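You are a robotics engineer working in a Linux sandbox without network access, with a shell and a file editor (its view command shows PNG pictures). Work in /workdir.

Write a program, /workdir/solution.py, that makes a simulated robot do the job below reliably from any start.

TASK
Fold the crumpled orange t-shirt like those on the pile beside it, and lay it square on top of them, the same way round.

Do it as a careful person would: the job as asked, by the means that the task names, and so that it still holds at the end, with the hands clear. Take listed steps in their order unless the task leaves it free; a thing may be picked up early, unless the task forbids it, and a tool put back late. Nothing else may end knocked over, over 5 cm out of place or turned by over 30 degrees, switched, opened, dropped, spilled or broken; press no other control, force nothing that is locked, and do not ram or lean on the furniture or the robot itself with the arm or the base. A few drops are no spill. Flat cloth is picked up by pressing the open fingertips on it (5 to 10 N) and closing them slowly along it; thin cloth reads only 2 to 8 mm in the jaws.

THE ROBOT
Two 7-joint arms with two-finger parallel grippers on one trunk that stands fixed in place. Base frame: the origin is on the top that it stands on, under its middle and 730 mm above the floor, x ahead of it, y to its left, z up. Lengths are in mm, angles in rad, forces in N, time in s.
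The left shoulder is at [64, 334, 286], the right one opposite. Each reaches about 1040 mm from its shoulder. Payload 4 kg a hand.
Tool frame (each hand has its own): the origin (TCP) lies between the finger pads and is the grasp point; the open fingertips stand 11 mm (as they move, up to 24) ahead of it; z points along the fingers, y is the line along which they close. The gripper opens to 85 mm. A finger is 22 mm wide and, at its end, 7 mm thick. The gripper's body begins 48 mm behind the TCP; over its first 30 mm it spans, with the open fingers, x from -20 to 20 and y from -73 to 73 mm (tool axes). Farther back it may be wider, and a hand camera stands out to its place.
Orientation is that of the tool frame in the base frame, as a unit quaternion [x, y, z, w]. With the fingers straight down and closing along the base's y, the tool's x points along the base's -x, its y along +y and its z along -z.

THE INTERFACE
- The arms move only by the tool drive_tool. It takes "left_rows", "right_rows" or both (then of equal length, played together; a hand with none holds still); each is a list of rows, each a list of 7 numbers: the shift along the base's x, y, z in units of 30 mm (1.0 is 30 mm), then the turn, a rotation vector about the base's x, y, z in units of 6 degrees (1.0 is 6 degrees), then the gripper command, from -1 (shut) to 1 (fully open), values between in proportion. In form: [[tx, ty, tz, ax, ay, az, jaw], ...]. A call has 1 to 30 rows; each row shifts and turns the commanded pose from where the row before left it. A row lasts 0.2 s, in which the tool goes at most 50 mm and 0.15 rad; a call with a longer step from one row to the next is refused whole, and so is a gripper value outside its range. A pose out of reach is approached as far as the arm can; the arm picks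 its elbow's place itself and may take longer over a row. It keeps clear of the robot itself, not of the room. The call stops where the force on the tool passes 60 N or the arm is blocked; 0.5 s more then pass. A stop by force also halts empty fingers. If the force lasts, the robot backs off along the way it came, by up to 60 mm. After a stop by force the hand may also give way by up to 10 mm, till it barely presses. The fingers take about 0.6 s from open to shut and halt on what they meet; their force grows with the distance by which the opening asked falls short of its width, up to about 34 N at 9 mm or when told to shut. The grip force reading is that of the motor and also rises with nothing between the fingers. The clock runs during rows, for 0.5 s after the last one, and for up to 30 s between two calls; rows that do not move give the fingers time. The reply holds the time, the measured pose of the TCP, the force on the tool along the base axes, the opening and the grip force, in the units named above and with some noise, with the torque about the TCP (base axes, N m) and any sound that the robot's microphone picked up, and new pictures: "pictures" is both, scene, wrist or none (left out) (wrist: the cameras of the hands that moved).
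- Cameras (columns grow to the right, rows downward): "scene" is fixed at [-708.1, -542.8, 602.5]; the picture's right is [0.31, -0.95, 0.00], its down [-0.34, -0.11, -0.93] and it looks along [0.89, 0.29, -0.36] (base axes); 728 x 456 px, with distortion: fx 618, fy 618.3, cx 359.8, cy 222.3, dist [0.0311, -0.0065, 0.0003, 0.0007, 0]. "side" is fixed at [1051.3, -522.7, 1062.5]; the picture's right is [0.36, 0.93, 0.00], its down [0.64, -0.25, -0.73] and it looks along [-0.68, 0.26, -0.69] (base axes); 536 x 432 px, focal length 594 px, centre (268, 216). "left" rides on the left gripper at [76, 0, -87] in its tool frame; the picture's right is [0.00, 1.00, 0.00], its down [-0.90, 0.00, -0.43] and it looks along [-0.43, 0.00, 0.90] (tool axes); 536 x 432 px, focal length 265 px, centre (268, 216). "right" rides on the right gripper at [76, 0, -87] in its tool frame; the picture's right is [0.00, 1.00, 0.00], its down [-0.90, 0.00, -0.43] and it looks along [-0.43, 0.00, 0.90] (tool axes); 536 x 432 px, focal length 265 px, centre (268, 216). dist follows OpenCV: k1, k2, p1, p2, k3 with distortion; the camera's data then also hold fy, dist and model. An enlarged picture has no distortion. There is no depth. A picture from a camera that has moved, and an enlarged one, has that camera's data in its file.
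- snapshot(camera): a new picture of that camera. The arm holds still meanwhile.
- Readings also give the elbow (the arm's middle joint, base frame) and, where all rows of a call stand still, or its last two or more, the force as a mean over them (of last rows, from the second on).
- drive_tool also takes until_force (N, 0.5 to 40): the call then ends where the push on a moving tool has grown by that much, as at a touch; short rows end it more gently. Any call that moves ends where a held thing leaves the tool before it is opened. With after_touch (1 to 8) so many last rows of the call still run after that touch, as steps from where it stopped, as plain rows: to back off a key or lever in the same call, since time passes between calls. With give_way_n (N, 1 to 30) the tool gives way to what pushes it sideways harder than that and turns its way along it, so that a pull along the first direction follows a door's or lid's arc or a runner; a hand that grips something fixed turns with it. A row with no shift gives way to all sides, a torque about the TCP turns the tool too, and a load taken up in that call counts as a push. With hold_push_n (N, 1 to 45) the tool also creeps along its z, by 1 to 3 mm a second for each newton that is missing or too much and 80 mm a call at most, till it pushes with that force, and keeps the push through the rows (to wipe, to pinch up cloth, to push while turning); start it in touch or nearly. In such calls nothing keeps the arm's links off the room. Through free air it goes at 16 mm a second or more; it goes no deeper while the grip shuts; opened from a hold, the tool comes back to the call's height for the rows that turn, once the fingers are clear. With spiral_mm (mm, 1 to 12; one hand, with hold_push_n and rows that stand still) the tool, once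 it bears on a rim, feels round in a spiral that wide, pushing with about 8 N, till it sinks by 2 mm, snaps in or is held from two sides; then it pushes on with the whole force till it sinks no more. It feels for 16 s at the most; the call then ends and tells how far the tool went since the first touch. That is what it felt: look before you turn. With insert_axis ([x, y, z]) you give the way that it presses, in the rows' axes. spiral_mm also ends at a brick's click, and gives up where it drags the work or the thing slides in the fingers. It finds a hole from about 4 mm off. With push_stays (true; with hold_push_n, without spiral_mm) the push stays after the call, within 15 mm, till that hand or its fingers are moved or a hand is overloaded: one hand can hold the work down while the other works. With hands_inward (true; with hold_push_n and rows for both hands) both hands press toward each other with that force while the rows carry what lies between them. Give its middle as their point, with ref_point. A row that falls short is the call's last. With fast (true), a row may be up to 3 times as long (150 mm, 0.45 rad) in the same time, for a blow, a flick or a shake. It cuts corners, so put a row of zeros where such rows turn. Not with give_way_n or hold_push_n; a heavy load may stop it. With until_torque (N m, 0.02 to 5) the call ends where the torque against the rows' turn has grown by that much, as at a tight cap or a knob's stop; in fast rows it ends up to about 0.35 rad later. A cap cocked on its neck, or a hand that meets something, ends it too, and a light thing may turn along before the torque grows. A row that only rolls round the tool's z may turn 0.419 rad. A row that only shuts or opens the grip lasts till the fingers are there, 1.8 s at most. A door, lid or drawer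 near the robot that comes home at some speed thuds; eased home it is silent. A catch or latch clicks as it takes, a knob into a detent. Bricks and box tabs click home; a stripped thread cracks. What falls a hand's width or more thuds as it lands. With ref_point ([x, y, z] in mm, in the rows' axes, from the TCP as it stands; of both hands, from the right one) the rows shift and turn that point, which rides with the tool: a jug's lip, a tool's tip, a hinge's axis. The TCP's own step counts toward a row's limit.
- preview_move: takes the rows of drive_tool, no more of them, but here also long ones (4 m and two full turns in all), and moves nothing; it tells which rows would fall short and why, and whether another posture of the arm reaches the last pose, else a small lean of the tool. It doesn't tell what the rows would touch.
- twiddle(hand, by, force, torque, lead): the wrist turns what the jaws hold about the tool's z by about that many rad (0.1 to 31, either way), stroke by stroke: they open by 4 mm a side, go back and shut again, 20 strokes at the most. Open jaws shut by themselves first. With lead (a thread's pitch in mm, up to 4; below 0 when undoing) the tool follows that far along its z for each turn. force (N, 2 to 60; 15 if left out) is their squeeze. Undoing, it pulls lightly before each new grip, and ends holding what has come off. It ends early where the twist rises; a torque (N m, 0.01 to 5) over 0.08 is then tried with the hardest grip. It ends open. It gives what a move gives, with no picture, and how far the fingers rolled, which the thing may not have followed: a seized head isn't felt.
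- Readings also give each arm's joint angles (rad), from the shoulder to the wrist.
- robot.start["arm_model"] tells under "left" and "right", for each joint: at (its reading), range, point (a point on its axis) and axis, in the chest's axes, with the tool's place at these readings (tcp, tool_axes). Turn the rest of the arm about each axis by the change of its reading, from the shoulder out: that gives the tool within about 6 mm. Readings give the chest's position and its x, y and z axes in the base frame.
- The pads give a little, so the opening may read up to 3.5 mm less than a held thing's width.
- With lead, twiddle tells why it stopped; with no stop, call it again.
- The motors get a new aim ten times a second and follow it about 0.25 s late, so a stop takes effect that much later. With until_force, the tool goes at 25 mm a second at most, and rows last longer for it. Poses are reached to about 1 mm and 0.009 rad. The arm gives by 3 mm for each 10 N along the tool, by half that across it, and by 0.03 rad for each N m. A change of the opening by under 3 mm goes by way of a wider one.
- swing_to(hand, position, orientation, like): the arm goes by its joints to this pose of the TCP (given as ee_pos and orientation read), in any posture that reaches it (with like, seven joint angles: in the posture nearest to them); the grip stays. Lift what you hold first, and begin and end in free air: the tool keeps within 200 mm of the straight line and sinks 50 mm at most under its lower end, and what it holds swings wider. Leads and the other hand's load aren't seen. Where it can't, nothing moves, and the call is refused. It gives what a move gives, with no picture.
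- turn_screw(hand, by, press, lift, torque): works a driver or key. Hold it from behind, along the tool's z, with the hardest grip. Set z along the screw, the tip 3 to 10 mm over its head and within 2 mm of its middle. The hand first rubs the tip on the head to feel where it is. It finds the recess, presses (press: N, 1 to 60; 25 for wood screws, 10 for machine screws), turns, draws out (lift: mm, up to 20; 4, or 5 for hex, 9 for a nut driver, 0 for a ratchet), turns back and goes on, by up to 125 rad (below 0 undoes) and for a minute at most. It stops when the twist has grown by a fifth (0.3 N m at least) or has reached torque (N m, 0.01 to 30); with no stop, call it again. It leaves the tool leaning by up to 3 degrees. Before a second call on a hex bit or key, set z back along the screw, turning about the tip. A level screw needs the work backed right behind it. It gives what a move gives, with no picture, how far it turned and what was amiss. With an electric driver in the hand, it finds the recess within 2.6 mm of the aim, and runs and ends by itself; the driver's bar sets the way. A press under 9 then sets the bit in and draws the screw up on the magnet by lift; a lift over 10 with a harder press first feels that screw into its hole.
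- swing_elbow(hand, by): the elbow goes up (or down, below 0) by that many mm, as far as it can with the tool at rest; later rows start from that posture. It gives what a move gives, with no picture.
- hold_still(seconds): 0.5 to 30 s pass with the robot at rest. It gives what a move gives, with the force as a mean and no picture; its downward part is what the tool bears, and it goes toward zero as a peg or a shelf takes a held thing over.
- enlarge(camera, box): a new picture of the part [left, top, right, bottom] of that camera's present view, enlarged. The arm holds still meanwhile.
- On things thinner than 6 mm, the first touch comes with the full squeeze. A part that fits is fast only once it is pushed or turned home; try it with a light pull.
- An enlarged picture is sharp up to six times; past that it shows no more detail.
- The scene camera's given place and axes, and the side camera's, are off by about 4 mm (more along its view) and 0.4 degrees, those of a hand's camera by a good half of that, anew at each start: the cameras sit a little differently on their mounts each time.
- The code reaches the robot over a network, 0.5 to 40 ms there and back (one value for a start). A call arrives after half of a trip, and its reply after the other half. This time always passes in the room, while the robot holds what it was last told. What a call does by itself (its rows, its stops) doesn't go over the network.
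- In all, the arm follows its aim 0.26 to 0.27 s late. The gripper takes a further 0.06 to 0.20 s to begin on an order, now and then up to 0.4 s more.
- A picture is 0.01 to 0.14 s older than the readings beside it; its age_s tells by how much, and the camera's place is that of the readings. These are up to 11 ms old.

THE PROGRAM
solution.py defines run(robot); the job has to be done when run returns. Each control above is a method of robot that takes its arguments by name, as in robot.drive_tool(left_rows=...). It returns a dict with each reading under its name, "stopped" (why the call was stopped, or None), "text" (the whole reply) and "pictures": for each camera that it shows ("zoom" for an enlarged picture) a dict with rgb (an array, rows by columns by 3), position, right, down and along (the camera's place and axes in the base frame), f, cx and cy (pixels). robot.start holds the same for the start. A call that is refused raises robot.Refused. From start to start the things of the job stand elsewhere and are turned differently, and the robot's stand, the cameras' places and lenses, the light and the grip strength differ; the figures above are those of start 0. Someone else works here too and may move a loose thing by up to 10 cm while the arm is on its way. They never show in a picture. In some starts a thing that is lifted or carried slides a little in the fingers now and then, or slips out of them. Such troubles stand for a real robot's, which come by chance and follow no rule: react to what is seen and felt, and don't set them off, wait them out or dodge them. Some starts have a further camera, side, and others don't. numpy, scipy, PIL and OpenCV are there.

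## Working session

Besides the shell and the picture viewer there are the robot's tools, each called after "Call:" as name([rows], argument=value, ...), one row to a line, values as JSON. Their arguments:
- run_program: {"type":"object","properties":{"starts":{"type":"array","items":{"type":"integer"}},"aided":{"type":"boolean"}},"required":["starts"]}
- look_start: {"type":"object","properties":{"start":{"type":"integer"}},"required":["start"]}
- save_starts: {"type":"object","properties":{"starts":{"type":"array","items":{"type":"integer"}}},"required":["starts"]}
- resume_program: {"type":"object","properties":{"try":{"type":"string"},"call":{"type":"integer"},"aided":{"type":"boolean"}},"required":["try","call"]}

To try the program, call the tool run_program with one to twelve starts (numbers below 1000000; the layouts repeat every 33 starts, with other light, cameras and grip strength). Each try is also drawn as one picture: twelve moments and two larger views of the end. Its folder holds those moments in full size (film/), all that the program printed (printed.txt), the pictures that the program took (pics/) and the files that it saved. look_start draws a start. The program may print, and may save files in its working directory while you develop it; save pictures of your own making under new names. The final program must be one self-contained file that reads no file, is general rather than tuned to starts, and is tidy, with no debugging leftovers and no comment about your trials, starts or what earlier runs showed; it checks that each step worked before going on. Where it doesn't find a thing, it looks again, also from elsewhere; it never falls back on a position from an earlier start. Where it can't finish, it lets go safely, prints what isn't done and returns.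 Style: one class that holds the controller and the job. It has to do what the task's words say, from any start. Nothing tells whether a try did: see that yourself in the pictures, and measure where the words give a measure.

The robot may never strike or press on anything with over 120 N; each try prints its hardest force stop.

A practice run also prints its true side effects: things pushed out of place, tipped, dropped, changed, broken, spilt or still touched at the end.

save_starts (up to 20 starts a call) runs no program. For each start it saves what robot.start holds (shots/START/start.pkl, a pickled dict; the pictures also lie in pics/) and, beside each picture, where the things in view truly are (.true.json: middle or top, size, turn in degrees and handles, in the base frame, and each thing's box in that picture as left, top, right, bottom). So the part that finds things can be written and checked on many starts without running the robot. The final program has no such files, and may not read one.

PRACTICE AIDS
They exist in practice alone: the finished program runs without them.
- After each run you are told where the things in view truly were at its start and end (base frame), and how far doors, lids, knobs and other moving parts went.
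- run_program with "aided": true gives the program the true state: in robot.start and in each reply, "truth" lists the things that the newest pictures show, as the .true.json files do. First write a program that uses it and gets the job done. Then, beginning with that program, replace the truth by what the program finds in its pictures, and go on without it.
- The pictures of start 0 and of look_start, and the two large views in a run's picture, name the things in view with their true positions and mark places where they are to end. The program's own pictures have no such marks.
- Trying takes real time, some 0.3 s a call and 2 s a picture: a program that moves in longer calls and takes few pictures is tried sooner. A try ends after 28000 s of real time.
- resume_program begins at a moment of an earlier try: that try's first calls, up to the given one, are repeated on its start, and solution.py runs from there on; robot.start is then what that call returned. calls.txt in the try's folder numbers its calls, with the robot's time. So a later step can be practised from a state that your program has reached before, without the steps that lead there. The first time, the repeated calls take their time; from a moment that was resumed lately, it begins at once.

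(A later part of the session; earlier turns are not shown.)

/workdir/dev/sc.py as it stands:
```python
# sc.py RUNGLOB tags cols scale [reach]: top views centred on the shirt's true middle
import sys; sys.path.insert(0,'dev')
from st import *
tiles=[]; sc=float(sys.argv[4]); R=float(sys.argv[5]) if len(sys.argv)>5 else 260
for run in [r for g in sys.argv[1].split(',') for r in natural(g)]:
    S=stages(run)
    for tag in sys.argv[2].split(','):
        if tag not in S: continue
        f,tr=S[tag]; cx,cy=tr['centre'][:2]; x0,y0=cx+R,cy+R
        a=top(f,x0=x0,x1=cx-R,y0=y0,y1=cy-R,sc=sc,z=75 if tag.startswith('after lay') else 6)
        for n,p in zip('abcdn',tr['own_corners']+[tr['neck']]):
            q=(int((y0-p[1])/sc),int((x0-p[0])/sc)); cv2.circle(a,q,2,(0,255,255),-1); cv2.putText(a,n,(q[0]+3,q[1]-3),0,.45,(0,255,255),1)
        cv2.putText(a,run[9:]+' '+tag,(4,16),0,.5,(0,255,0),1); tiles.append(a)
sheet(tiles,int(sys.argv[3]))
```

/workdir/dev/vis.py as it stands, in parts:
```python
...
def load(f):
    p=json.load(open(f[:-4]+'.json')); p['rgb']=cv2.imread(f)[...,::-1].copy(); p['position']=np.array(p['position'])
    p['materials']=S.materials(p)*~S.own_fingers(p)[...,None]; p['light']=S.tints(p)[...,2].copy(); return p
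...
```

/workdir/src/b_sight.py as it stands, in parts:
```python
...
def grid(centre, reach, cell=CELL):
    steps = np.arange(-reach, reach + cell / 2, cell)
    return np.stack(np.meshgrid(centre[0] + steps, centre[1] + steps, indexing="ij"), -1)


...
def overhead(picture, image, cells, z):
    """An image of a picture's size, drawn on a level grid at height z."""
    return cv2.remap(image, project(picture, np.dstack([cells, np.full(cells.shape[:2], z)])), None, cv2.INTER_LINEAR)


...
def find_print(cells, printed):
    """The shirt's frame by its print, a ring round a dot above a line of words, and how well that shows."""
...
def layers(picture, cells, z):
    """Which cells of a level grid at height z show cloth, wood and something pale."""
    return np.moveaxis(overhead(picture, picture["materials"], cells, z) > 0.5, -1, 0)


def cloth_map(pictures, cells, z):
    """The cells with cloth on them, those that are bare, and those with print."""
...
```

Call:
run_program(starts=[123,126,101,116,100,122,110,118,102,104,120,108], aided=true)

```text
start 123: the program ran to its end; ended at 134 s after 48 calls; force stops 0; side effects: none; picture: runs/019_start123/film.png
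truly, at the start (base frame, mm): orange junior crew t-shirt middle [122.0, -127.0, 26.0], its own corners (two of the hem, then the upper outer ends) [[130.0, -68.0, 6.0], [157.0, -113.0, 2.0], [88.0, -119.0, 1.0], [249.0, -199.0, 7.0]], the middle of its top edge [135.0, -181.0, 2.0], 20% lying open; folded orange t-shirt middle [389.0, 31.0, 52.0], turned 45.0 degrees; folded orange t-shirt middle [389.0, 31.0, 31.0], turned 46.0 degrees; folded orange t-shirt middle [391.0, 38.0, 10.0], turned 44.0 degrees
truly, at the end (base frame, mm): orange junior crew t-shirt middle [397.0, 30.0, 73.0], its own corners (two of the hem, then the upper outer ends) [[299.0, 75.0, 69.0], [363.0, 86.0, 66.0], [363.0, 48.0, 63.0], [423.0, 108.0, 81.0]], the middle of its top edge [281.0, 96.0, 56.0], 29% lying open; folded orange t-shirt middle [389.0, 31.0, 52.0], turned 45.0 degrees; folded orange t-shirt middle [389.0, 31.0, 31.0], turned 46.0 degrees; folded orange t-shirt middle [391.0, 38.0, 10.0], turned 44.0 degrees
['pick_up', 'spread', 'halve', 'lay_on_pile']

start 126: the program ran to its end; ended at 146 s after 47 calls; force stops 0; side effects: none; picture: runs/019_start126/film.png
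truly, at the start (base frame, mm): orange junior crew t-shirt middle [218.0, -270.0, 26.0], its own corners (two of the hem, then the upper outer ends) [[234.0, -213.0, 6.0], [255.0, -262.0, 2.0], [186.0, -258.0, 1.0], [335.0, -358.0, 7.0]], the middle of its top edge [224.0, -325.0, 2.0], 20% lying open; folded orange t-shirt middle [460.0, -39.0, 52.0], turned 45.0 degrees; folded orange t-shirt middle [459.0, -40.0, 31.0], turned 46.0 degrees; folded orange t-shirt middle [462.0, -32.0, 10.0], turned 44.0 degrees
truly, at the end (base frame, mm): orange junior crew t-shirt middle [465.0, -38.0, 76.0], its own corners (two of the hem, then the upper outer ends) [[360.0, 7.0, 66.0], [412.0, 36.0, 64.0], [440.0, -21.0, 63.0], [485.0, 11.0, 84.0]], the middle of its top edge [373.0, 23.0, 69.0], 28% lying open; folded orange t-shirt middle [462.0, -38.0, 52.0], turned 45.0 degrees; folded orange t-shirt middle [459.0, -40.0, 31.0], turned 46.0 degrees; folded orange t-shirt middle [462.0, -32.0, 10.0], turned 44.0 degrees
['pick_up', 'spread', 'halve', 'lay_on_pile']

start 101: the program ran to its end; ended at 131 s after 46 calls; force stops 0; side effects: none; picture: runs/019_start101/film.png
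truly, at the start (base frame, mm): orange junior crew t-shirt middle [247.0, -33.0, 26.0], its own corners (two of the hem, then the upper outer ends) [[217.0, 19.0, 6.0], [266.0, 0.0, 2.0], [215.0, -46.0, 1.0], [391.0, -14.0, 7.0]], the middle of its top edge [289.0, -68.0, 2.0], 20% lying open; folded orange t-shirt middle [303.0, 248.0, 52.0], turned 90.0 degrees; folded orange t-shirt middle [303.0, 246.0, 31.0], turned 91.0 degrees; folded orange t-shirt middle [300.0, 254.0, 10.0], turned 89.0 degrees
truly, at the end (base frame, mm): orange junior crew t-shirt middle [305.0, 254.0, 76.0], its own corners (two of the hem, then the upper outer ends) [[194.0, 213.0, 66.0], [212.0, 270.0, 64.0], [306.0, 218.0, 63.0], [261.0, 307.0, 79.0]], the middle of its top edge [184.0, 245.0, 66.0], 26% lying open; folded orange t-shirt middle [303.0, 248.0, 52.0], turned 90.0 degrees; folded orange t-shirt middle [303.0, 246.0, 31.0], turned 91.0 degrees; folded orange t-shirt middle [300.0, 254.0, 10.0], turned 89.0 degrees
['pick_up', 'spread', 'halve', 'lay_on_pile']

start 116: the program ran to its end; ended at 460 s after 218 calls; force stops 0; side effects: none; picture: runs/019_start116/film.png
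truly, at the start (base frame, mm): orange junior crew t-shirt middle [233.0, -340.0, 26.0], its own corners (two of the hem, then the upper outer ends) [[254.0, -284.0, 6.0], [270.0, -336.0, 2.0], [202.0, -324.0, 1.0], [340.0, -440.0, 7.0]], the middle of its top edge [233.0, -395.0, 2.0], 20% lying open; folded orange t-shirt middle [496.0, -75.0, 52.0], turned 45.0 degrees; folded orange t-shirt middle [495.0, -76.0, 31.0], turned 46.0 degrees; folded orange t-shirt middle [498.0, -68.0, 10.0], turned 44.0 degrees
truly, at the end (base frame, mm): orange junior crew t-shirt middle [233.0, -340.0, 26.0], its own corners (two of the hem, then the upper outer ends) [[254.0, -284.0, 6.0], [270.0, -336.0, 2.0], [202.0, -324.0, 1.0], [340.0, -440.0, 7.0]], the middle of its top edge [233.0, -395.0, 2.0], 20% lying open
Going on from a new look: the pile is not to be seen
Going on from a new look: the pile is not to be seen
Going on from a new look: the pile is not to be seen
Going on from a new look: the pile is not to be seen
Going on from a new look: the pile is not to be seen
Going on from a new look: the pile is not to be seen
Going on from a new look: the pile is not to be seen
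Going on from a new look: the pile is not to be seen
Going on from a new look: the pile is not to be seen
Going on from a new look: the pile is not to be seen
Going on from a new look: the pile is not to be seen
Going on from a new look: the pile is not to be seen
Going on from a new look: the pile is not to be seen
Going on from a new look: the pile is not to be seen
Not done: the shirt does not lie folded and square on the pile.
None

start 100: the program ran to its end; ended at 140 s after 47 calls; force stops 0; side effects: none; picture: runs/019_start100/film.png
truly, at the start (base frame, mm): orange junior crew t-shirt middle [492.0, 437.0, 26.0], its own corners (two of the hem, then the upper outer ends) [[435.0, 457.0, 6.0], [486.0, 474.0, 2.0], [476.0, 405.0, 1.0], [589.0, 545.0, 7.0]], the middle of its top edge [547.0, 438.0, 2.0], 20% lying open; folded orange t-shirt middle [322.0, 672.0, 52.0], turned 135.0 degrees; folded orange t-shirt middle [323.0, 672.0, 31.0], turned 136.0 degrees; folded orange t-shirt middle [315.0, 674.0, 10.0], turned 134.0 degrees
truly, at the end (base frame, mm): orange junior crew t-shirt middle [307.0, 668.0, 77.0], its own corners (two of the hem, then the upper outer ends) [[281.0, 552.0, 63.0], [210.0, 614.0, 63.0], [260.0, 623.0, 66.0], [284.0, 631.0, 80.0]], the middle of its top edge [237.0, 581.0, 65.0], 27% lying open; folded orange t-shirt middle [322.0, 672.0, 52.0], turned 135.0 degrees; folded orange t-shirt middle [323.0, 672.0, 31.0], turned 136.0 degrees; folded orange t-shirt middle [315.0, 674.0, 10.0], turned 134.0 degrees
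['pick_up', 'spread', 'halve', 'lay_on_pile']

start 122: the program ran to its end; ended at 253 s after 64 calls; force stops 0; side effects: none; picture: runs/019_start122/film.png
truly, at the start (base frame, mm): orange junior crew t-shirt middle [359.0, 305.0, 26.0], its own corners (two of the hem, then the upper outer ends) [[308.0, 336.0, 6.0], [361.0, 342.0, 2.0], [338.0, 277.0, 1.0], [476.0, 392.0, 7.0]], the middle of its top edge [413.0, 295.0, 2.0], 21% lying open; folded orange t-shirt middle [181.0, 531.0, 52.0], turned 135.0 degrees; folded orange t-shirt middle [181.0, 530.0, 31.0], turned 136.0 degrees; folded orange t-shirt middle [174.0, 533.0, 10.0], turned 134.0 degrees
truly, at the end (base frame, mm): orange junior crew t-shirt middle [396.0, -30.0, 28.0], its own corners (two of the hem, then the upper outer ends) [[354.0, -7.0, 1.0], [294.0, -4.0, 6.0], [311.0, -83.0, 1.0], [376.0, -90.0, 1.0]], the middle of its top edge [330.0, -52.0, 12.0], 16% lying open
['pick_up', 'spread', 'put_down', 'pick_up', 'spread', 'put_down', 'pick_up', 'spread', 'put_down', 'pick_up', 'spread', 'put_down', 'pick_up', 'spread', 'put_down', 'pick_up', 'spread', 'put_down']

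start 110: the program ran to its end; ended at 116 s after 41 calls; force stops 0; side effects: none; picture: runs/019_start110/film.png
truly, at the start (base frame, mm): orange junior crew t-shirt middle [444.0, -104.0, 26.0], its own corners (two of the hem, then the upper outer ends) [[445.0, -45.0, 6.0], [477.0, -87.0, 2.0], [409.0, -100.0, 1.0], [578.0, -161.0, 7.0]], the middle of its top edge [463.0, -156.0, 2.0], 20% lying open; folded orange t-shirt middle [503.0, 247.0, 52.0], turned 90.0 degrees; folded orange t-shirt middle [503.0, 246.0, 31.0], turned 91.0 degrees; folded orange t-shirt middle [500.0, 254.0, 10.0], turned 89.0 degrees
truly, at the end (base frame, mm): orange junior crew t-shirt middle [509.0, 251.0, 74.0], its own corners (two of the hem, then the upper outer ends) [[404.0, 227.0, 70.0], [397.0, 294.0, 66.0], [490.0, 228.0, 63.0], [484.0, 301.0, 72.0]], the middle of its top edge [390.0, 229.0, 76.0], 29% lying open; folded orange t-shirt middle [503.0, 247.0, 52.0], turned 90.0 degrees; folded orange t-shirt middle [503.0, 246.0, 31.0], turned 91.0 degrees; folded orange t-shirt middle [500.0, 254.0, 10.0], turned 89.0 degrees
['pick_up', 'spread', 'halve', 'lay_on_pile']

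start 118: the program ran to its end; ended at 128 s after 46 calls; force stops 0; side effects: none; picture: runs/019_start118/film.png
truly, at the start (base frame, mm): orange junior crew t-shirt middle [460.0, -464.0, 26.0], its own corners (two of the hem, then the upper outer ends) [[469.0, -405.0, 6.0], [496.0, -451.0, 2.0], [427.0, -455.0, 1.0], [586.0, -538.0, 7.0]], the middle of its top edge [472.0, -518.0, 2.0], 20% lying open
truly, at the end (base frame, mm): orange junior crew t-shirt middle [750.0, -249.0, 74.0], its own corners (two of the hem, then the upper outer ends) [[629.0, -215.0, 67.0], [701.0, -195.0, 64.0], [720.0, -233.0, 64.0], [757.0, -198.0, 73.0]], the middle of its top edge [650.0, -186.0, 66.0], 30% lying open; folded orange t-shirt middle [743.0, -251.0, 52.0], turned 45.0 degrees; folded orange t-shirt middle [745.0, -244.0, 10.0], turned 44.0 degrees
['pick_up', 'spread', 'halve', 'lay_on_pile']

start 102: the program ran to its end; ended at 119 s after 43 calls; force stops 0; side effects: none; picture: runs/019_start102/film.png
truly, at the start (base frame, mm): orange junior crew t-shirt middle [554.0, -446.0, 26.0], its own corners (two of the hem, then the upper outer ends) [[585.0, -395.0, 6.0], [592.0, -448.0, 2.0], [527.0, -425.0, 1.0], [642.0, -562.0, 7.0]], the middle of its top edge [545.0, -501.0, 2.0], 20% lying open
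truly, at the end (base frame, mm): orange junior crew t-shirt middle [825.0, -245.0, 73.0], its own corners (two of the hem, then the upper outer ends) [[699.0, -222.0, 67.0], [783.0, -170.0, 64.0], [797.0, -219.0, 63.0], [821.0, -202.0, 74.0]], the middle of its top edge [724.0, -180.0, 65.0], 30% lying open
['pick_up', 'spread', 'halve', 'lay_on_pile']

start 104: the program ran to its end; ended at 127 s after 45 calls; force stops 0; side effects: none; picture: runs/019_start104/film.png
truly, at the start (base frame, mm): orange junior crew t-shirt middle [359.0, -127.0, 26.0], its own corners (two of the hem, then the upper outer ends) [[360.0, -68.0, 6.0], [392.0, -110.0, 2.0], [324.0, -123.0, 1.0], [493.0, -184.0, 7.0]], the middle of its top edge [378.0, -179.0, 2.0], 20% lying open; folded orange t-shirt middle [403.0, 247.0, 52.0], turned 90.0 degrees; folded orange t-shirt middle [403.0, 246.0, 31.0], turned 91.0 degrees; folded orange t-shirt middle [400.0, 254.0, 10.0], turned 89.0 degrees
truly, at the end (base frame, mm): orange junior crew t-shirt middle [404.0, 251.0, 75.0], its own corners (two of the hem, then the upper outer ends) [[284.0, 195.0, 64.0], [306.0, 265.0, 64.0], [367.0, 236.0, 63.0], [396.0, 287.0, 82.0]], the middle of its top edge [286.0, 235.0, 66.0], 29% lying open; folded orange t-shirt middle [403.0, 247.0, 52.0], turned 90.0 degrees; folded orange t-shirt middle [403.0, 246.0, 31.0], turned 91.0 degrees; folded orange t-shirt middle [400.0, 254.0, 10.0], turned 89.0 degrees
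['pick_up', 'spread', 'halve', 'lay_on_pile']

start 120: the program ran to its end; ended at 136 s after 49 calls; force stops 0; side effects: none; picture: runs/019_start120/film.png
truly, at the start (base frame, mm): orange junior crew t-shirt middle [257.0, -116.0, 26.0], its own corners (two of the hem, then the upper outer ends) [[244.0, -58.0, 6.0], [285.0, -92.0, 2.0], [223.0, -121.0, 1.0], [402.0, -139.0, 7.0]], the middle of its top edge [288.0, -162.0, 2.0], 20% lying open; folded orange t-shirt middle [303.0, 248.0, 52.0], turned 90.0 degrees; folded orange t-shirt middle [303.0, 246.0, 31.0], turned 91.0 degrees; folded orange t-shirt middle [300.0, 254.0, 10.0], turned 89.0 degrees
truly, at the end (base frame, mm): orange junior crew t-shirt middle [309.0, 258.0, 75.0], its own corners (two of the hem, then the upper outer ends) [[186.0, 209.0, 66.0], [218.0, 275.0, 64.0], [299.0, 245.0, 63.0], [281.0, 310.0, 79.0]], the middle of its top edge [193.0, 242.0, 67.0], 28% lying open; folded orange t-shirt middle [303.0, 248.0, 52.0], turned 90.0 degrees; folded orange t-shirt middle [303.0, 246.0, 31.0], turned 91.0 degrees; folded orange t-shirt middle [300.0, 254.0, 10.0], turned 89.0 degrees
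['pick_up', 'spread', 'halve', 'lay_on_pile']

start 108: the program ran to its end; ended at 122 s after 45 calls; force stops 0; side effects: none; picture: runs/019_start108/film.png
truly, at the start (base frame, mm): orange junior crew t-shirt middle [369.0, -88.0, 26.0], its own corners (two of the hem, then the upper outer ends) [[328.0, -45.0, 6.0], [381.0, -53.0, 2.0], [341.0, -109.0, 1.0], [505.0, -36.0, 7.0]], the middle of its top edge [419.0, -112.0, 2.0], 20% lying open; folded orange t-shirt middle [403.0, 247.0, 52.0], turned 90.0 degrees; folded orange t-shirt middle [403.0, 246.0, 31.0], turned 91.0 degrees; folded orange t-shirt middle [400.0, 254.0, 10.0], turned 89.0 degrees
truly, at the end (base frame, mm): orange junior crew t-shirt middle [405.0, 249.0, 76.0], its own corners (two of the hem, then the upper outer ends) [[283.0, 172.0, 63.0], [313.0, 251.0, 65.0], [393.0, 231.0, 63.0], [376.0, 294.0, 75.0]], the middle of its top edge [290.0, 238.0, 67.0], 28% lying open; folded orange t-shirt middle [403.0, 247.0, 52.0], turned 90.0 degrees; folded orange t-shirt middle [403.0, 246.0, 31.0], turned 91.0 degrees; folded orange t-shirt middle [400.0, 254.0, 10.0], turned 89.0 degrees
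['pick_up', 'spread', 'halve', 'lay_on_pile']
```

```bash
cd /workdir; grep -H "END print" runs/019_*/log.txt | cut -c1-90; grep -c TROUBLE runs/019_*/log.txt | grep -v ":0"; grep -v TRUTH runs/019_start116/log.txt | sed -n 1,60p | grep -v "^     [lr] " | cut -c1-200; grep -v TRUTH runs/019_start122/log.txt | grep -v "^     [lr] " | sed -n 1,70p| cut -c1-250
```

```text
runs/019_start100/log.txt:  END print [10. 28.] 0.07 out 21.0 abcdn [[-52.0, 113.0], [42.0
runs/019_start101/log.txt:  END print [ 5. 18.] -0.02 out 18.0 abcdn [[-34.0, 108.0], [23.
runs/019_start102/log.txt:  END print [ 1. 20.] 0.07 out 24.0 abcdn [[-61.0, 100.0], [36.0
runs/019_start104/log.txt:  END print [ 2. 24.] 0.03 out 8.0 abcdn [[-54.0, 117.0], [16.0,
runs/019_start108/log.txt:  END print [ 3. 18.] 0.05 out 10.0 abcdn [[-71.0, 121.0], [8.0,
runs/019_start110/log.txt:  END print [-5. 15.] 0.05 out 17.0 abcdn [[-15.0, 101.0], [52.0
runs/019_start118/log.txt:  END print [-0. 22.] 0.08 out 15.0 abcdn [[-51.0, 104.0], [14.0
runs/019_start120/log.txt:  END print [ 3. 13.] 0.01 out 21.0 abcdn [[-38.0, 117.0], [28.0
runs/019_start123/log.txt:  END print [-16.  29.] 0.04 out 8.0 abcdn [[-31.0, 95.0], [22.0
runs/019_start126/log.txt:  END print [-1. 16.] 0.01 out 24.0 abcdn [[-37.0, 103.0], [21.0
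runs/019_start116/log.txt:14
#1 [6 t=7.8 cpu 0.0] swing_to n=0 {}
#2 [13 t=15.2 cpu 0.0] swing_to n=0 {}
#3 [16 t=16.5 cpu 0.1] drive_tool n=3 {'pictures': 'wrist'}
#4 [20 t=18.5 cpu 0.2] drive_tool n=6 {'pictures': 'wrist', 'fast': True}
#5 [21 t=20.2 cpu 0.0] swing_elbow n=0 {}
     ! left hand out of reach, approached as far as the arm can: row 1
#6 [23 t=21.1 cpu 0.0] swing_elbow n=0 {}
     ! right hand out of reach, approached as far as the arm can: row 1
#7 [27 t=24.8 cpu 0.2] drive_tool n=11 {'pictures': 'wrist', 'fast': True}
#8 [30 t=28.2 cpu 0.0] swing_to n=0 {}
  > find_print (array([ 203.6 , -348.49,    0.  ]), 0.0)
#9 [36 t=31.4 cpu 0.0] drive_tool n=11 {'pictures': 'wrist', 'fast': True}
  > find_print (array([491.16, -73.14,   2.36]), np.float32(0.45773077))
#10 [39 t=33.4 cpu 0.0] drive_tool n=6 {'pictures': 'wrist', 'fast': True}
  > find_print (array([508.79, -94.87,   0.  ]), 0.0)
#11 [43 t=35.4 cpu 0.0] drive_tool n=7 {'pictures': 'wrist', 'fast': True}
  > find_print (array([244.99, 558.11,   0.  ]), 0.0)
TROUBLE the pile is not to be seen
SHOT trouble 11
#12 snapshot {'camera': 'scene'}
#13 snapshot {'camera': 'side'}
#14 [46 t=36.6 cpu 0.0] hold_still n=0 {}
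#15 [49 t=39.9 cpu 0.0] drive_tool n=7 {}
#16 [51 t=42.5 cpu 0.0] drive_tool n=9 {'fast': True}
#17 [55 t=45.1 cpu 0.0] swing_to n=0 {}
#18 [57 t=47.4 cpu 0.0] swing_to n=0 {}
#19 [59 t=48.6 cpu 0.0] drive_tool n=3 {'pictures': 'wrist'}
#1 [5 t=7.9 cpu 0.0] swing_to n=0 {}
#2 [11 t=15.2 cpu 0.0] swing_to n=0 {}
#3 [15 t=16.4 cpu 0.1] drive_tool n=3 {'pictures': 'wrist'}
#4 [18 t=18.4 cpu 0.2] drive_tool n=6 {'pictures': 'wrist', 'fast': True}
#5 [20 t=20.2 cpu 0.0] swing_elbow n=0 {}
     ! right hand out of reach, approached as far as the arm can: row 1
#6 [23 t=21.9 cpu 0.2] drive_tool n=4 {'pictures': 'wrist', 'fast': True}
  > find_print (array([179.93, 529.29,  -2.36]), np.float32(0.5207447))
#7 [26 t=23.4 cpu 0.0] drive_tool n=4 {'pictures': 'wrist', 'fast': True}
#8 [29 t=26.8 cpu 0.0] swing_to n=0 {}
  > find_print (array([184.68, 526.1 ,  -2.35]), np.float32(0.48417854))
  > crossing [238.58 584.18  66.74]
#9 [34 t=30.4 cpu 0.9] drive_tool n=7 {'pictures': 'wrist', 'fast': True}
pile [183.12 527.92  -2.35] 64.0 {'name': 'folded orange t-shirt', 'centre': [181.0, 531.0, 52.0], 'size': [215.0, 244.0, 21.0], 'yaw': 135.0, 'tilt': 0, 'foot_top_z': [41.0, 62.0]}
plans 2.4 {('left', 'right'): (np.float64(37013.66364994531), array([372.  , 170.  ,  -2.44])), ('right', 'left'): (np.float64(37510.5971873167), array([302.  , 135.  ,  -1.12]))} {'right': (np.float64(38173.08558276871), array([462. ,  45. ,  -2.3])
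SHOT after start 9
  > find_print (array([350.54, 246.04,   0.  ]), 0.0)
  > find_print (array([350.54, 246.04,   0.  ]), 0.0)
  > fit_outline (array([355.55, 293.96,   1.85]), np.float64(0.4347091533054481))
STAGE pick_up []
  > fit_outline (array([259.57, 418.57,   0.87]), np.float64(0.5623132015832446))
  > fit_outline (array([297.5 , 193.82,  -0.73]), np.float64(0.5849090467461131))
  > tip_hold (array([256.46, 223.93]), np.float64(-2.434820304214619))
#10 [44 t=36.8 cpu 2.8] drive_tool n=11 {'pictures': 'wrist', 'fast': True}
SHOT hover pick_up 10
#11 [66 t=39.9 cpu 0.0] drive_tool n=13 {}
#12 [88 t=42.0 cpu 0.0] drive_tool n=4 {}
STAGE spread ['right']
#13 [153 t=46.8 cpu 0.0] drive_tool n=13 {'fast': True}
#14 [230 t=51.5 cpu 0.0] drive_tool n=20 {'pictures': 'wrist', 'fast': True}
#15 [257 t=54.3 cpu 0.0] swing_to n=0 {}
SHOT trail 15
  > find_print (array([395.25, -29.46,   0.  ]), 0.0)
STAGE put_down ['right']
#16 [309 t=58.1 cpu 0.0] drive_tool n=16 {'fast': True}
#17 [386 t=62.2 cpu 0.0] drive_tool n=16 {}
#18 [398 t=65.0 cpu 0.1] drive_tool n=9 {'pictures': 'wrist', 'fast': True}
#19 [401 t=67.7 cpu 0.0] swing_to n=0 {}
#20 [407 t=74.3 cpu 0.0] swing_to n=0 {}
SHOT after put_down 20
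  > find_print (array([368.56, -59.25,   0.  ]), 0.0)
  > find_print (array([368.56, -59.25,   0.  ]), 0.0)
  > fit_outline (array([357.23, -92.46,   2.51]), np.float64(0.44584214124191673))
STAGE pick_up []
  > fit_outline (array([384.72,  23.78,  -0.47]), np.float64(0.5131850146942518))
  > fit_outline (array([ 418.46, -185.76,   -0.06]), np.float64(0.5207202107518573))
  > tip_hold (array([ 301.15, -126.58]), np.float64(-1.894689016225933))
#21 [413 t=77.7 cpu 0.3] drive_tool n=8 {'pictures': 'wrist', 'fast': True}
SHOT hover pick_up 21
#22 [487 t=81.6 cpu 0.0] drive_tool n=13 {}
#23 [523 t=83.7 cpu 0.0] drive_tool n=4 {}
STAGE spread ['right']
#24 [579 t=87.1 cpu 0.0] drive_tool n=12 {'fast': True}
#25 [639 t=92.0 cpu 0.0] drive_tool n=20 {'pictures': 'wrist', 'fast': True}
SHOT trail 25
  > find_print (array([395.25, -29.46,   0.  ]), 0.0)
STAGE put_down ['right']
#26 [692 t=95.8 cpu 0.1] drive_tool n=16 {'fast': True}
#27 [753 t=100.1 cpu 0.0] drive_tool n=16 {}
#28 [763 t=103.5 cpu 0.1] drive_tool n=9 {'pictures': 'wrist', 'fast': True}
#29 [771 t=110.9 cpu 0.0] swing_to n=0 {}
SHOT after put_down 29
  > find_print (array([ 325.81, -203.95,   -1.56]), np.float32(0.42053273))
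  extents [[0.0, 0.0], [-241.0, 0.0], [-190.0, 5.0], [-133.0, 4.0], [0.0, 0.0]] widths [[-91.0, 106.0], [-73.0, 107.0], [0.0, 75.0], [0.0, 0.0]] abcdn [[-40.0, -128.0], [-58.0, -107.0], [60.0, -74.0], [5.0, -9.0], [53.0, -14.0]]
  > find_print (array([ 325.81, -203.95,   -1.56]), np.float32(0.42053273))
  > fit_outline (array([ 361.12, -109.41,    2.27]), np.float64(0.5135110713599715))
STAGE pick_up []
  > fit_outline (array([426.99, -31.87,  -0.68]), np.float64(0.5021001712034485))
  > fit_outline (array([407.75, -25.58,   2.17]), np.float64(0.5440593100171285))
  > tip_hold (array([ 297.63, -122.16]), np.float64(-1.9942762724664744))
```

```bash
cd /workdir; python3 dev/sc.py 'runs/019_*' "after spread,after halve,after lay_on_pile" 9 2.8 300
```

```text
(no output)
```

View /workdir/dev/o.png

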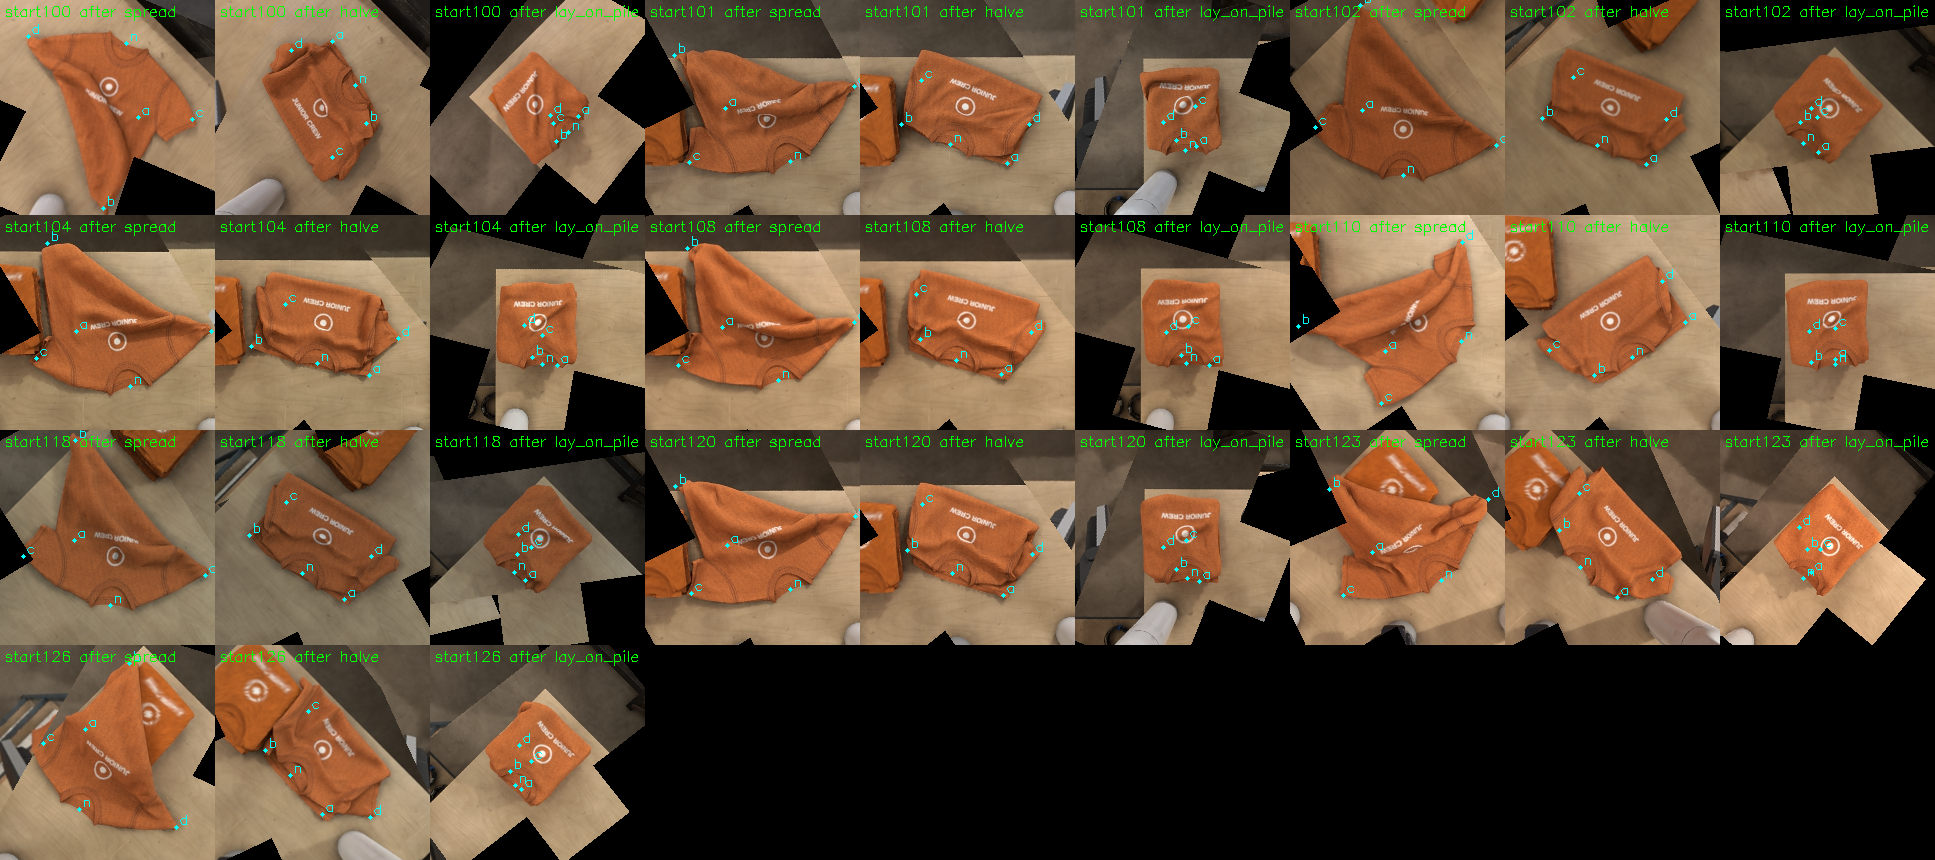

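```bash
cd /workdir; cat > dev/x1.py <<'EOF'
import sys; sys.path.insert(0,'dev')
from vis import *
import glob
fs=sorted(glob.glob('runs/019_start116/pics/*.png')); print(fs[:18])
tiles=[]
for f in [x for x in fs if ('left' in x or 'right' in x) and '/000' not in x][6:10]:
    p=load(f); cells=S.grid((496,-75),260); cloth,bare,pr=S.cloth_map([p],cells,60.); o,w,pale=S.layers(p,cells,60.)
    im=S.overhead(p,p['rgb'],cells,60.)[...,::-1].copy(); m=np.dstack([pale*255,pr*255,o*160]).astype(np.uint8)
    print(f,S.find_print(cells,pr))
    tiles.append(np.hstack([cv2.imread(f),cv2.resize(np.hstack([im,m]),(864,432))]))
cv2.imwrite('dev/o.png',np.vstack(tiles))
EOF
python3 dev/x1.py
```

```text
['runs/019_start116/pics/000_left.png', 'runs/019_start116/pics/000_right.png', 'runs/019_start116/pics/000_scene.png', 'runs/019_start116/pics/000_side.png', 'runs/019_start116/pics/005_left.png', 'runs/019_start116/pics/005_right.png', 'runs/019_start116/pics/006_left.png', 'runs/019_start116/pics/006_right.png', 'runs/019_start116/pics/010_left.png', 'runs/019_start116/pics/010_right.png', 'runs/019_start116/pics/013_left.png', 'runs/019_start116/pics/013_right.png', 'runs/019_start116/pics/014_left.png', 'runs/019_start116/pics/014_right.png', 'runs/019_start116/pics/016_left.png', 'runs/019_start116/pics/016_right.png', 'runs/019_start116/pics/017_scene.png', 'runs/019_start116/pics/018_side.png']
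runs/019_start116/pics/013_left.png (array([496., -75.,   0.]), 0.0)
runs/019_start116/pics/013_right.png (array([491.46, -72.81,   2.36]), np.float32(0.44466487))
runs/019_start116/pics/014_left.png (array([508.92, -94.58,   0.  ]), 0.0)
runs/019_start116/pics/014_right.png (array([475.24, -92.13,   2.32]), np.float32(0.16348983))
```

View /workdir/dev/o.png

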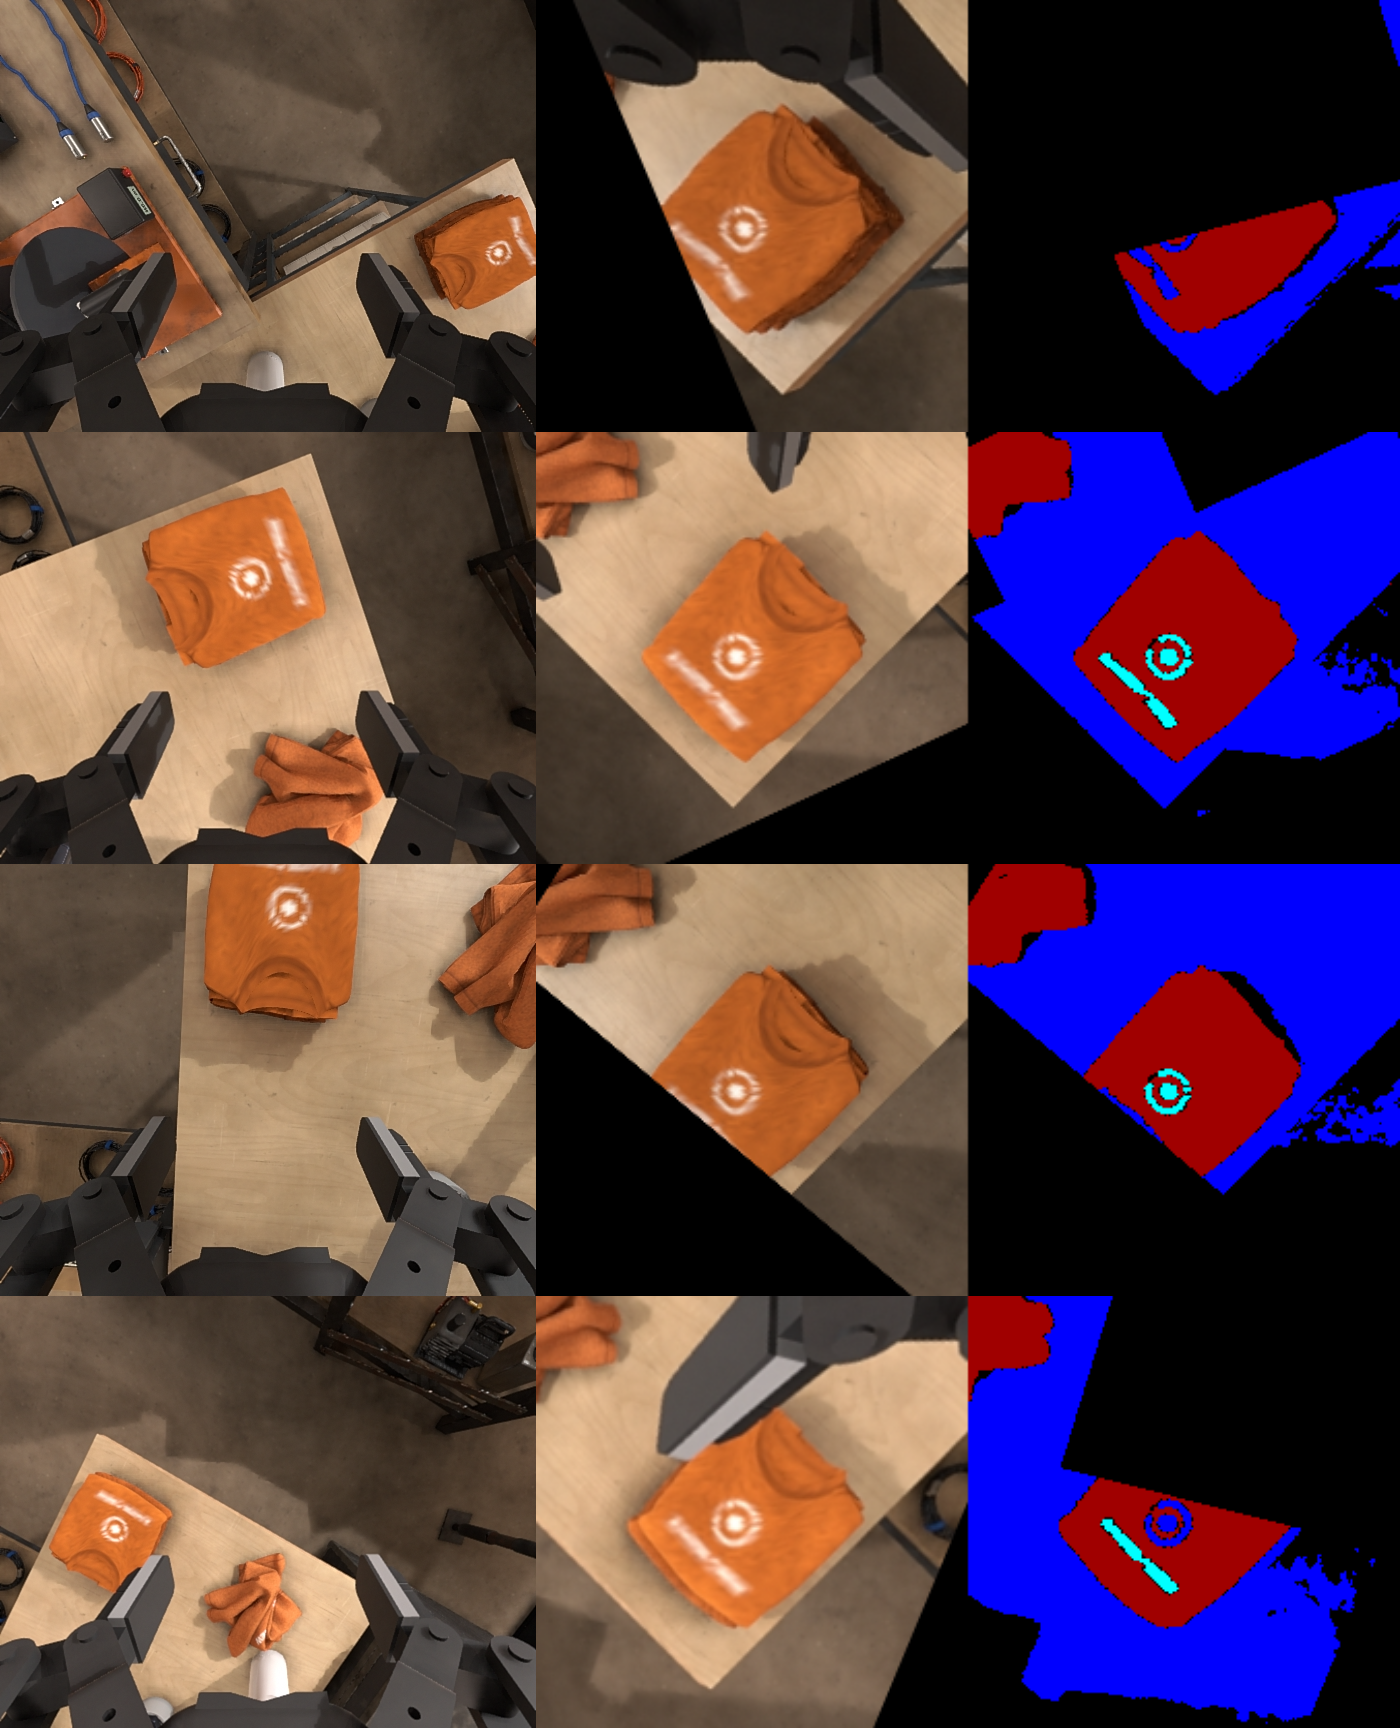

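```bash
cd /workdir; cat dev/sc.py; python3 dev/sc.py 'runs/019_start122' "after start,trail,after put_down,trail',after put_down',trail'',after put_down'',trail''',after put_down''',trail'''',after put_down'''',trail'''''" 4 1.4 300; grep "tip_hold" runs/019_start122/log.txt; grep -A4 "^#1[2-7] " runs/019_start122/log.txt | cut -c1-420 | grep -v "^     l"
```

```text
# sc.py RUNGLOB tags cols scale [reach]: top views centred on the shirt's true middle
import sys; sys.path.insert(0,'dev')
from st import *
tiles=[]; sc=float(sys.argv[4]); R=float(sys.argv[5]) if len(sys.argv)>5 else 260
for run in [r for g in sys.argv[1].split(',') for r in natural(g)]:
    S=stages(run)
    for tag in sys.argv[2].split(','):
        if tag not in S: continue
        f,tr=S[tag]; cx,cy=tr['centre'][:2]; x0,y0=cx+R,cy+R
        a=top(f,x0=x0,x1=cx-R,y0=y0,y1=cy-R,sc=sc,z=75 if tag.startswith('after lay') else 6)
        for n,p in zip('abcdn',tr['own_corners']+[tr['neck']]):
            q=(int((y0-p[1])/sc),int((x0-p[0])/sc)); cv2.circle(a,q,2,(0,255,255),-1); cv2.putText(a,n,(q[0]+3,q[1]-3),0,.45,(0,255,255),1)
        cv2.putText(a,run[9:]+' '+tag,(4,16),0,.5,(0,255,0),1); tiles.append(a)
sheet(tiles,int(sys.argv[3]))
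  > tip_hold (array([256.46, 223.93]), np.float64(-2.434820304214619))
  > tip_hold (array([ 301.15, -126.58]), np.float64(-1.894689016225933))
  > tip_hold (array([ 297.63, -122.16]), np.float64(-1.9942762724664744))
  > tip_hold (array([312.24, -70.97]), np.float64(-2.597435673314923))
  > tip_hold (array([ 309.7 , -131.98]), np.float64(-1.9646871054654884))
  > tip_hold (array([ 307.21, -131.17]), np.float64(-1.8013087981042455))
#12 [88 t=42.0 cpu 0.0] drive_tool n=4 {}
     r [257. 224.  76.] [0.7 0.  0. ] err [ 0.5 -0.  -0.2] 0.2 F[0.6, 0.9, -1.2] w5.6 g4.1 q[ 1.02  0.92 -0.42  1.26  0.38  1.04 -0.78] E77
     TRUTH {'centre': [358.0, 303.0, 29.0], 'corners': [[455.0, 233.0, 3.0], [471.0, 403.0, 8.0], [258.0, 385.0, 5.0], [252.0, 222.0, 82.0]], 'top_z': 98.0, 'own_corners': [[302.0, 330.0, 6.0], [353.0, 337.0, 2.0], [338.0, 277.0, 1.0], [475.0, 392.0, 8.0]], 'lies_open': 0.21, 'neck': [413.0, 295.0, 2.0]}
STAGE spread ['right']
#13 [153 t=46.8 cpu 0.0] drive_tool n=13 {'fast': True}
     r [460.  45. 615.] [3.18 0.46 0.43] err [-1.5 -0.1  0.1] 0.5 F[-0.5, 0.2, 0.1] w3.0 g23.8 q[ 0.25  0.38 -1.1   0.72  0.6   1.6   2.19] E86
     TRUTH {'centre': [441.0, 41.0, 395.0], 'corners': [[507.0, -30.0, 259.0], [523.0, 33.0, 413.0], [406.0, 132.0, 313.0], [332.0, 41.0, 298.0]], 'top_z': 627.0, 'own_corners': [[504.0, -22.0, 252.0], [495.0, 60.0, 456.0], [484.0, 57.0, 416.0], [420.0, 21.0, 149.0]], 'lies_open': 0.12, 'neck': [390.0, 91.0, 296.0]}
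#14 [230 t=51.5 cpu 0.0] drive_tool n=20 {'pictures': 'wrist', 'fast': True}
     r [ 213. -229.  311.] [ 3.18 -0.12 -0.08] err [-1.6  1.1  1.4] 0.4 F[0.4, 0.4, -0.9] w3.0 g23.7 q[-0.38 -0.24 -0.72  2.   -0.12  1.47  2.9 ] E81
     TRUTH {'centre': [213.0, -226.0, 116.0], 'corners': [[316.0, -247.0, 6.0], [286.0, -136.0, 2.0], [124.0, -165.0, 18.0], [170.0, -292.0, 22.0]], 'top_z': 329.0, 'own_corners': [[313.0, -237.0, 2.0], [218.0, -202.0, 164.0], [215.0, -217.0, 118.0], [286.0, -136.0, 2.0]], 'lies_open': 0.14, 'neck': [156.0, -189.0, 2.0]}
#15 [257 t=54.3 cpu 0.0] swing_to n=0 {}
     r [ 214. -229.  311.] [ 3.18 -0.12 -0.08] err [-1.5  1.1  1.4] 0.4 F[-0.9, 0.9, 0.1] w3.0 g23.4 q[-0.38 -0.24 -0.72  2.   -0.12  1.47  2.9 ] E80
     TRUTH {'centre': [213.0, -226.0, 116.0], 'corners': [[316.0, -247.0, 6.0], [286.0, -136.0, 2.0], [122.0, -166.0, 18.0], [170.0, -292.0, 22.0]], 'top_z': 329.0, 'own_corners': [[313.0, -237.0, 2.0], [217.0, -202.0, 164.0], [215.0, -217.0, 118.0], [286.0, -136.0, 2.0]], 'lies_open': 0.14, 'neck': [156.0, -189.0, 2.0]}
SHOT trail 15
--
#16 [309 t=58.1 cpu 0.0] drive_tool n=16 {'fast': True}
     r [ 259. -183.  331.] [ 2.04 -0.01 -0.  ] err [-155.9 -176.   211.4] 74.7 F[-0.3, 0.1, -0.3] w3.0 g23.8 q[-0.77 -0.31 -1.    1.88 -0.26  1.45  1.87] E137
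     TRUTH {'centre': [251.0, -178.0, 129.0], 'corners': [[292.0, -272.0, 2.0], [328.0, -136.0, 104.0], [257.0, -89.0, 49.0], [174.0, -204.0, 28.0]], 'top_z': 349.0, 'own_corners': [[294.0, -261.0, 2.0], [283.0, -168.0, 180.0], [265.0, -167.0, 136.0], [288.0, -135.0, 2.0]], 'lies_open': 0.12, 'neck': [220.0, -120.0, 17.0]}
#17 [386 t=62.2 cpu 0.0] drive_tool n=16 {}
     r [416.  -8. 121.] [ 0.73  0.01 -0.  ] err [ 1.  -0.4  1.4] 0.5 F[-0.1, -0.6, 0.1] w39.8 g0.0 q[-1.76 -0.98 -1.82  1.64 -0.98  1.32  0.83] E259
     TRUTH {'centre': [352.0, -70.0, 23.0], 'corners': [[474.0, -48.0, 23.0], [425.0, 85.0, 35.0], [218.0, -120.0, 5.0], [256.0, -207.0, 20.0]], 'top_z': 62.0, 'own_corners': [[260.0, -203.0, 10.0], [437.0, -58.0, 41.0], [401.0, -94.0, 22.0], [314.0, -126.0, 1.0]], 'lies_open': 0.23, 'neck': [327.0, -42.0, 2.0]}
#18 [398 t=65.0 cpu 0.1] drive_tool n=9 {'pictures': 'wrist', 'fast': True}
```

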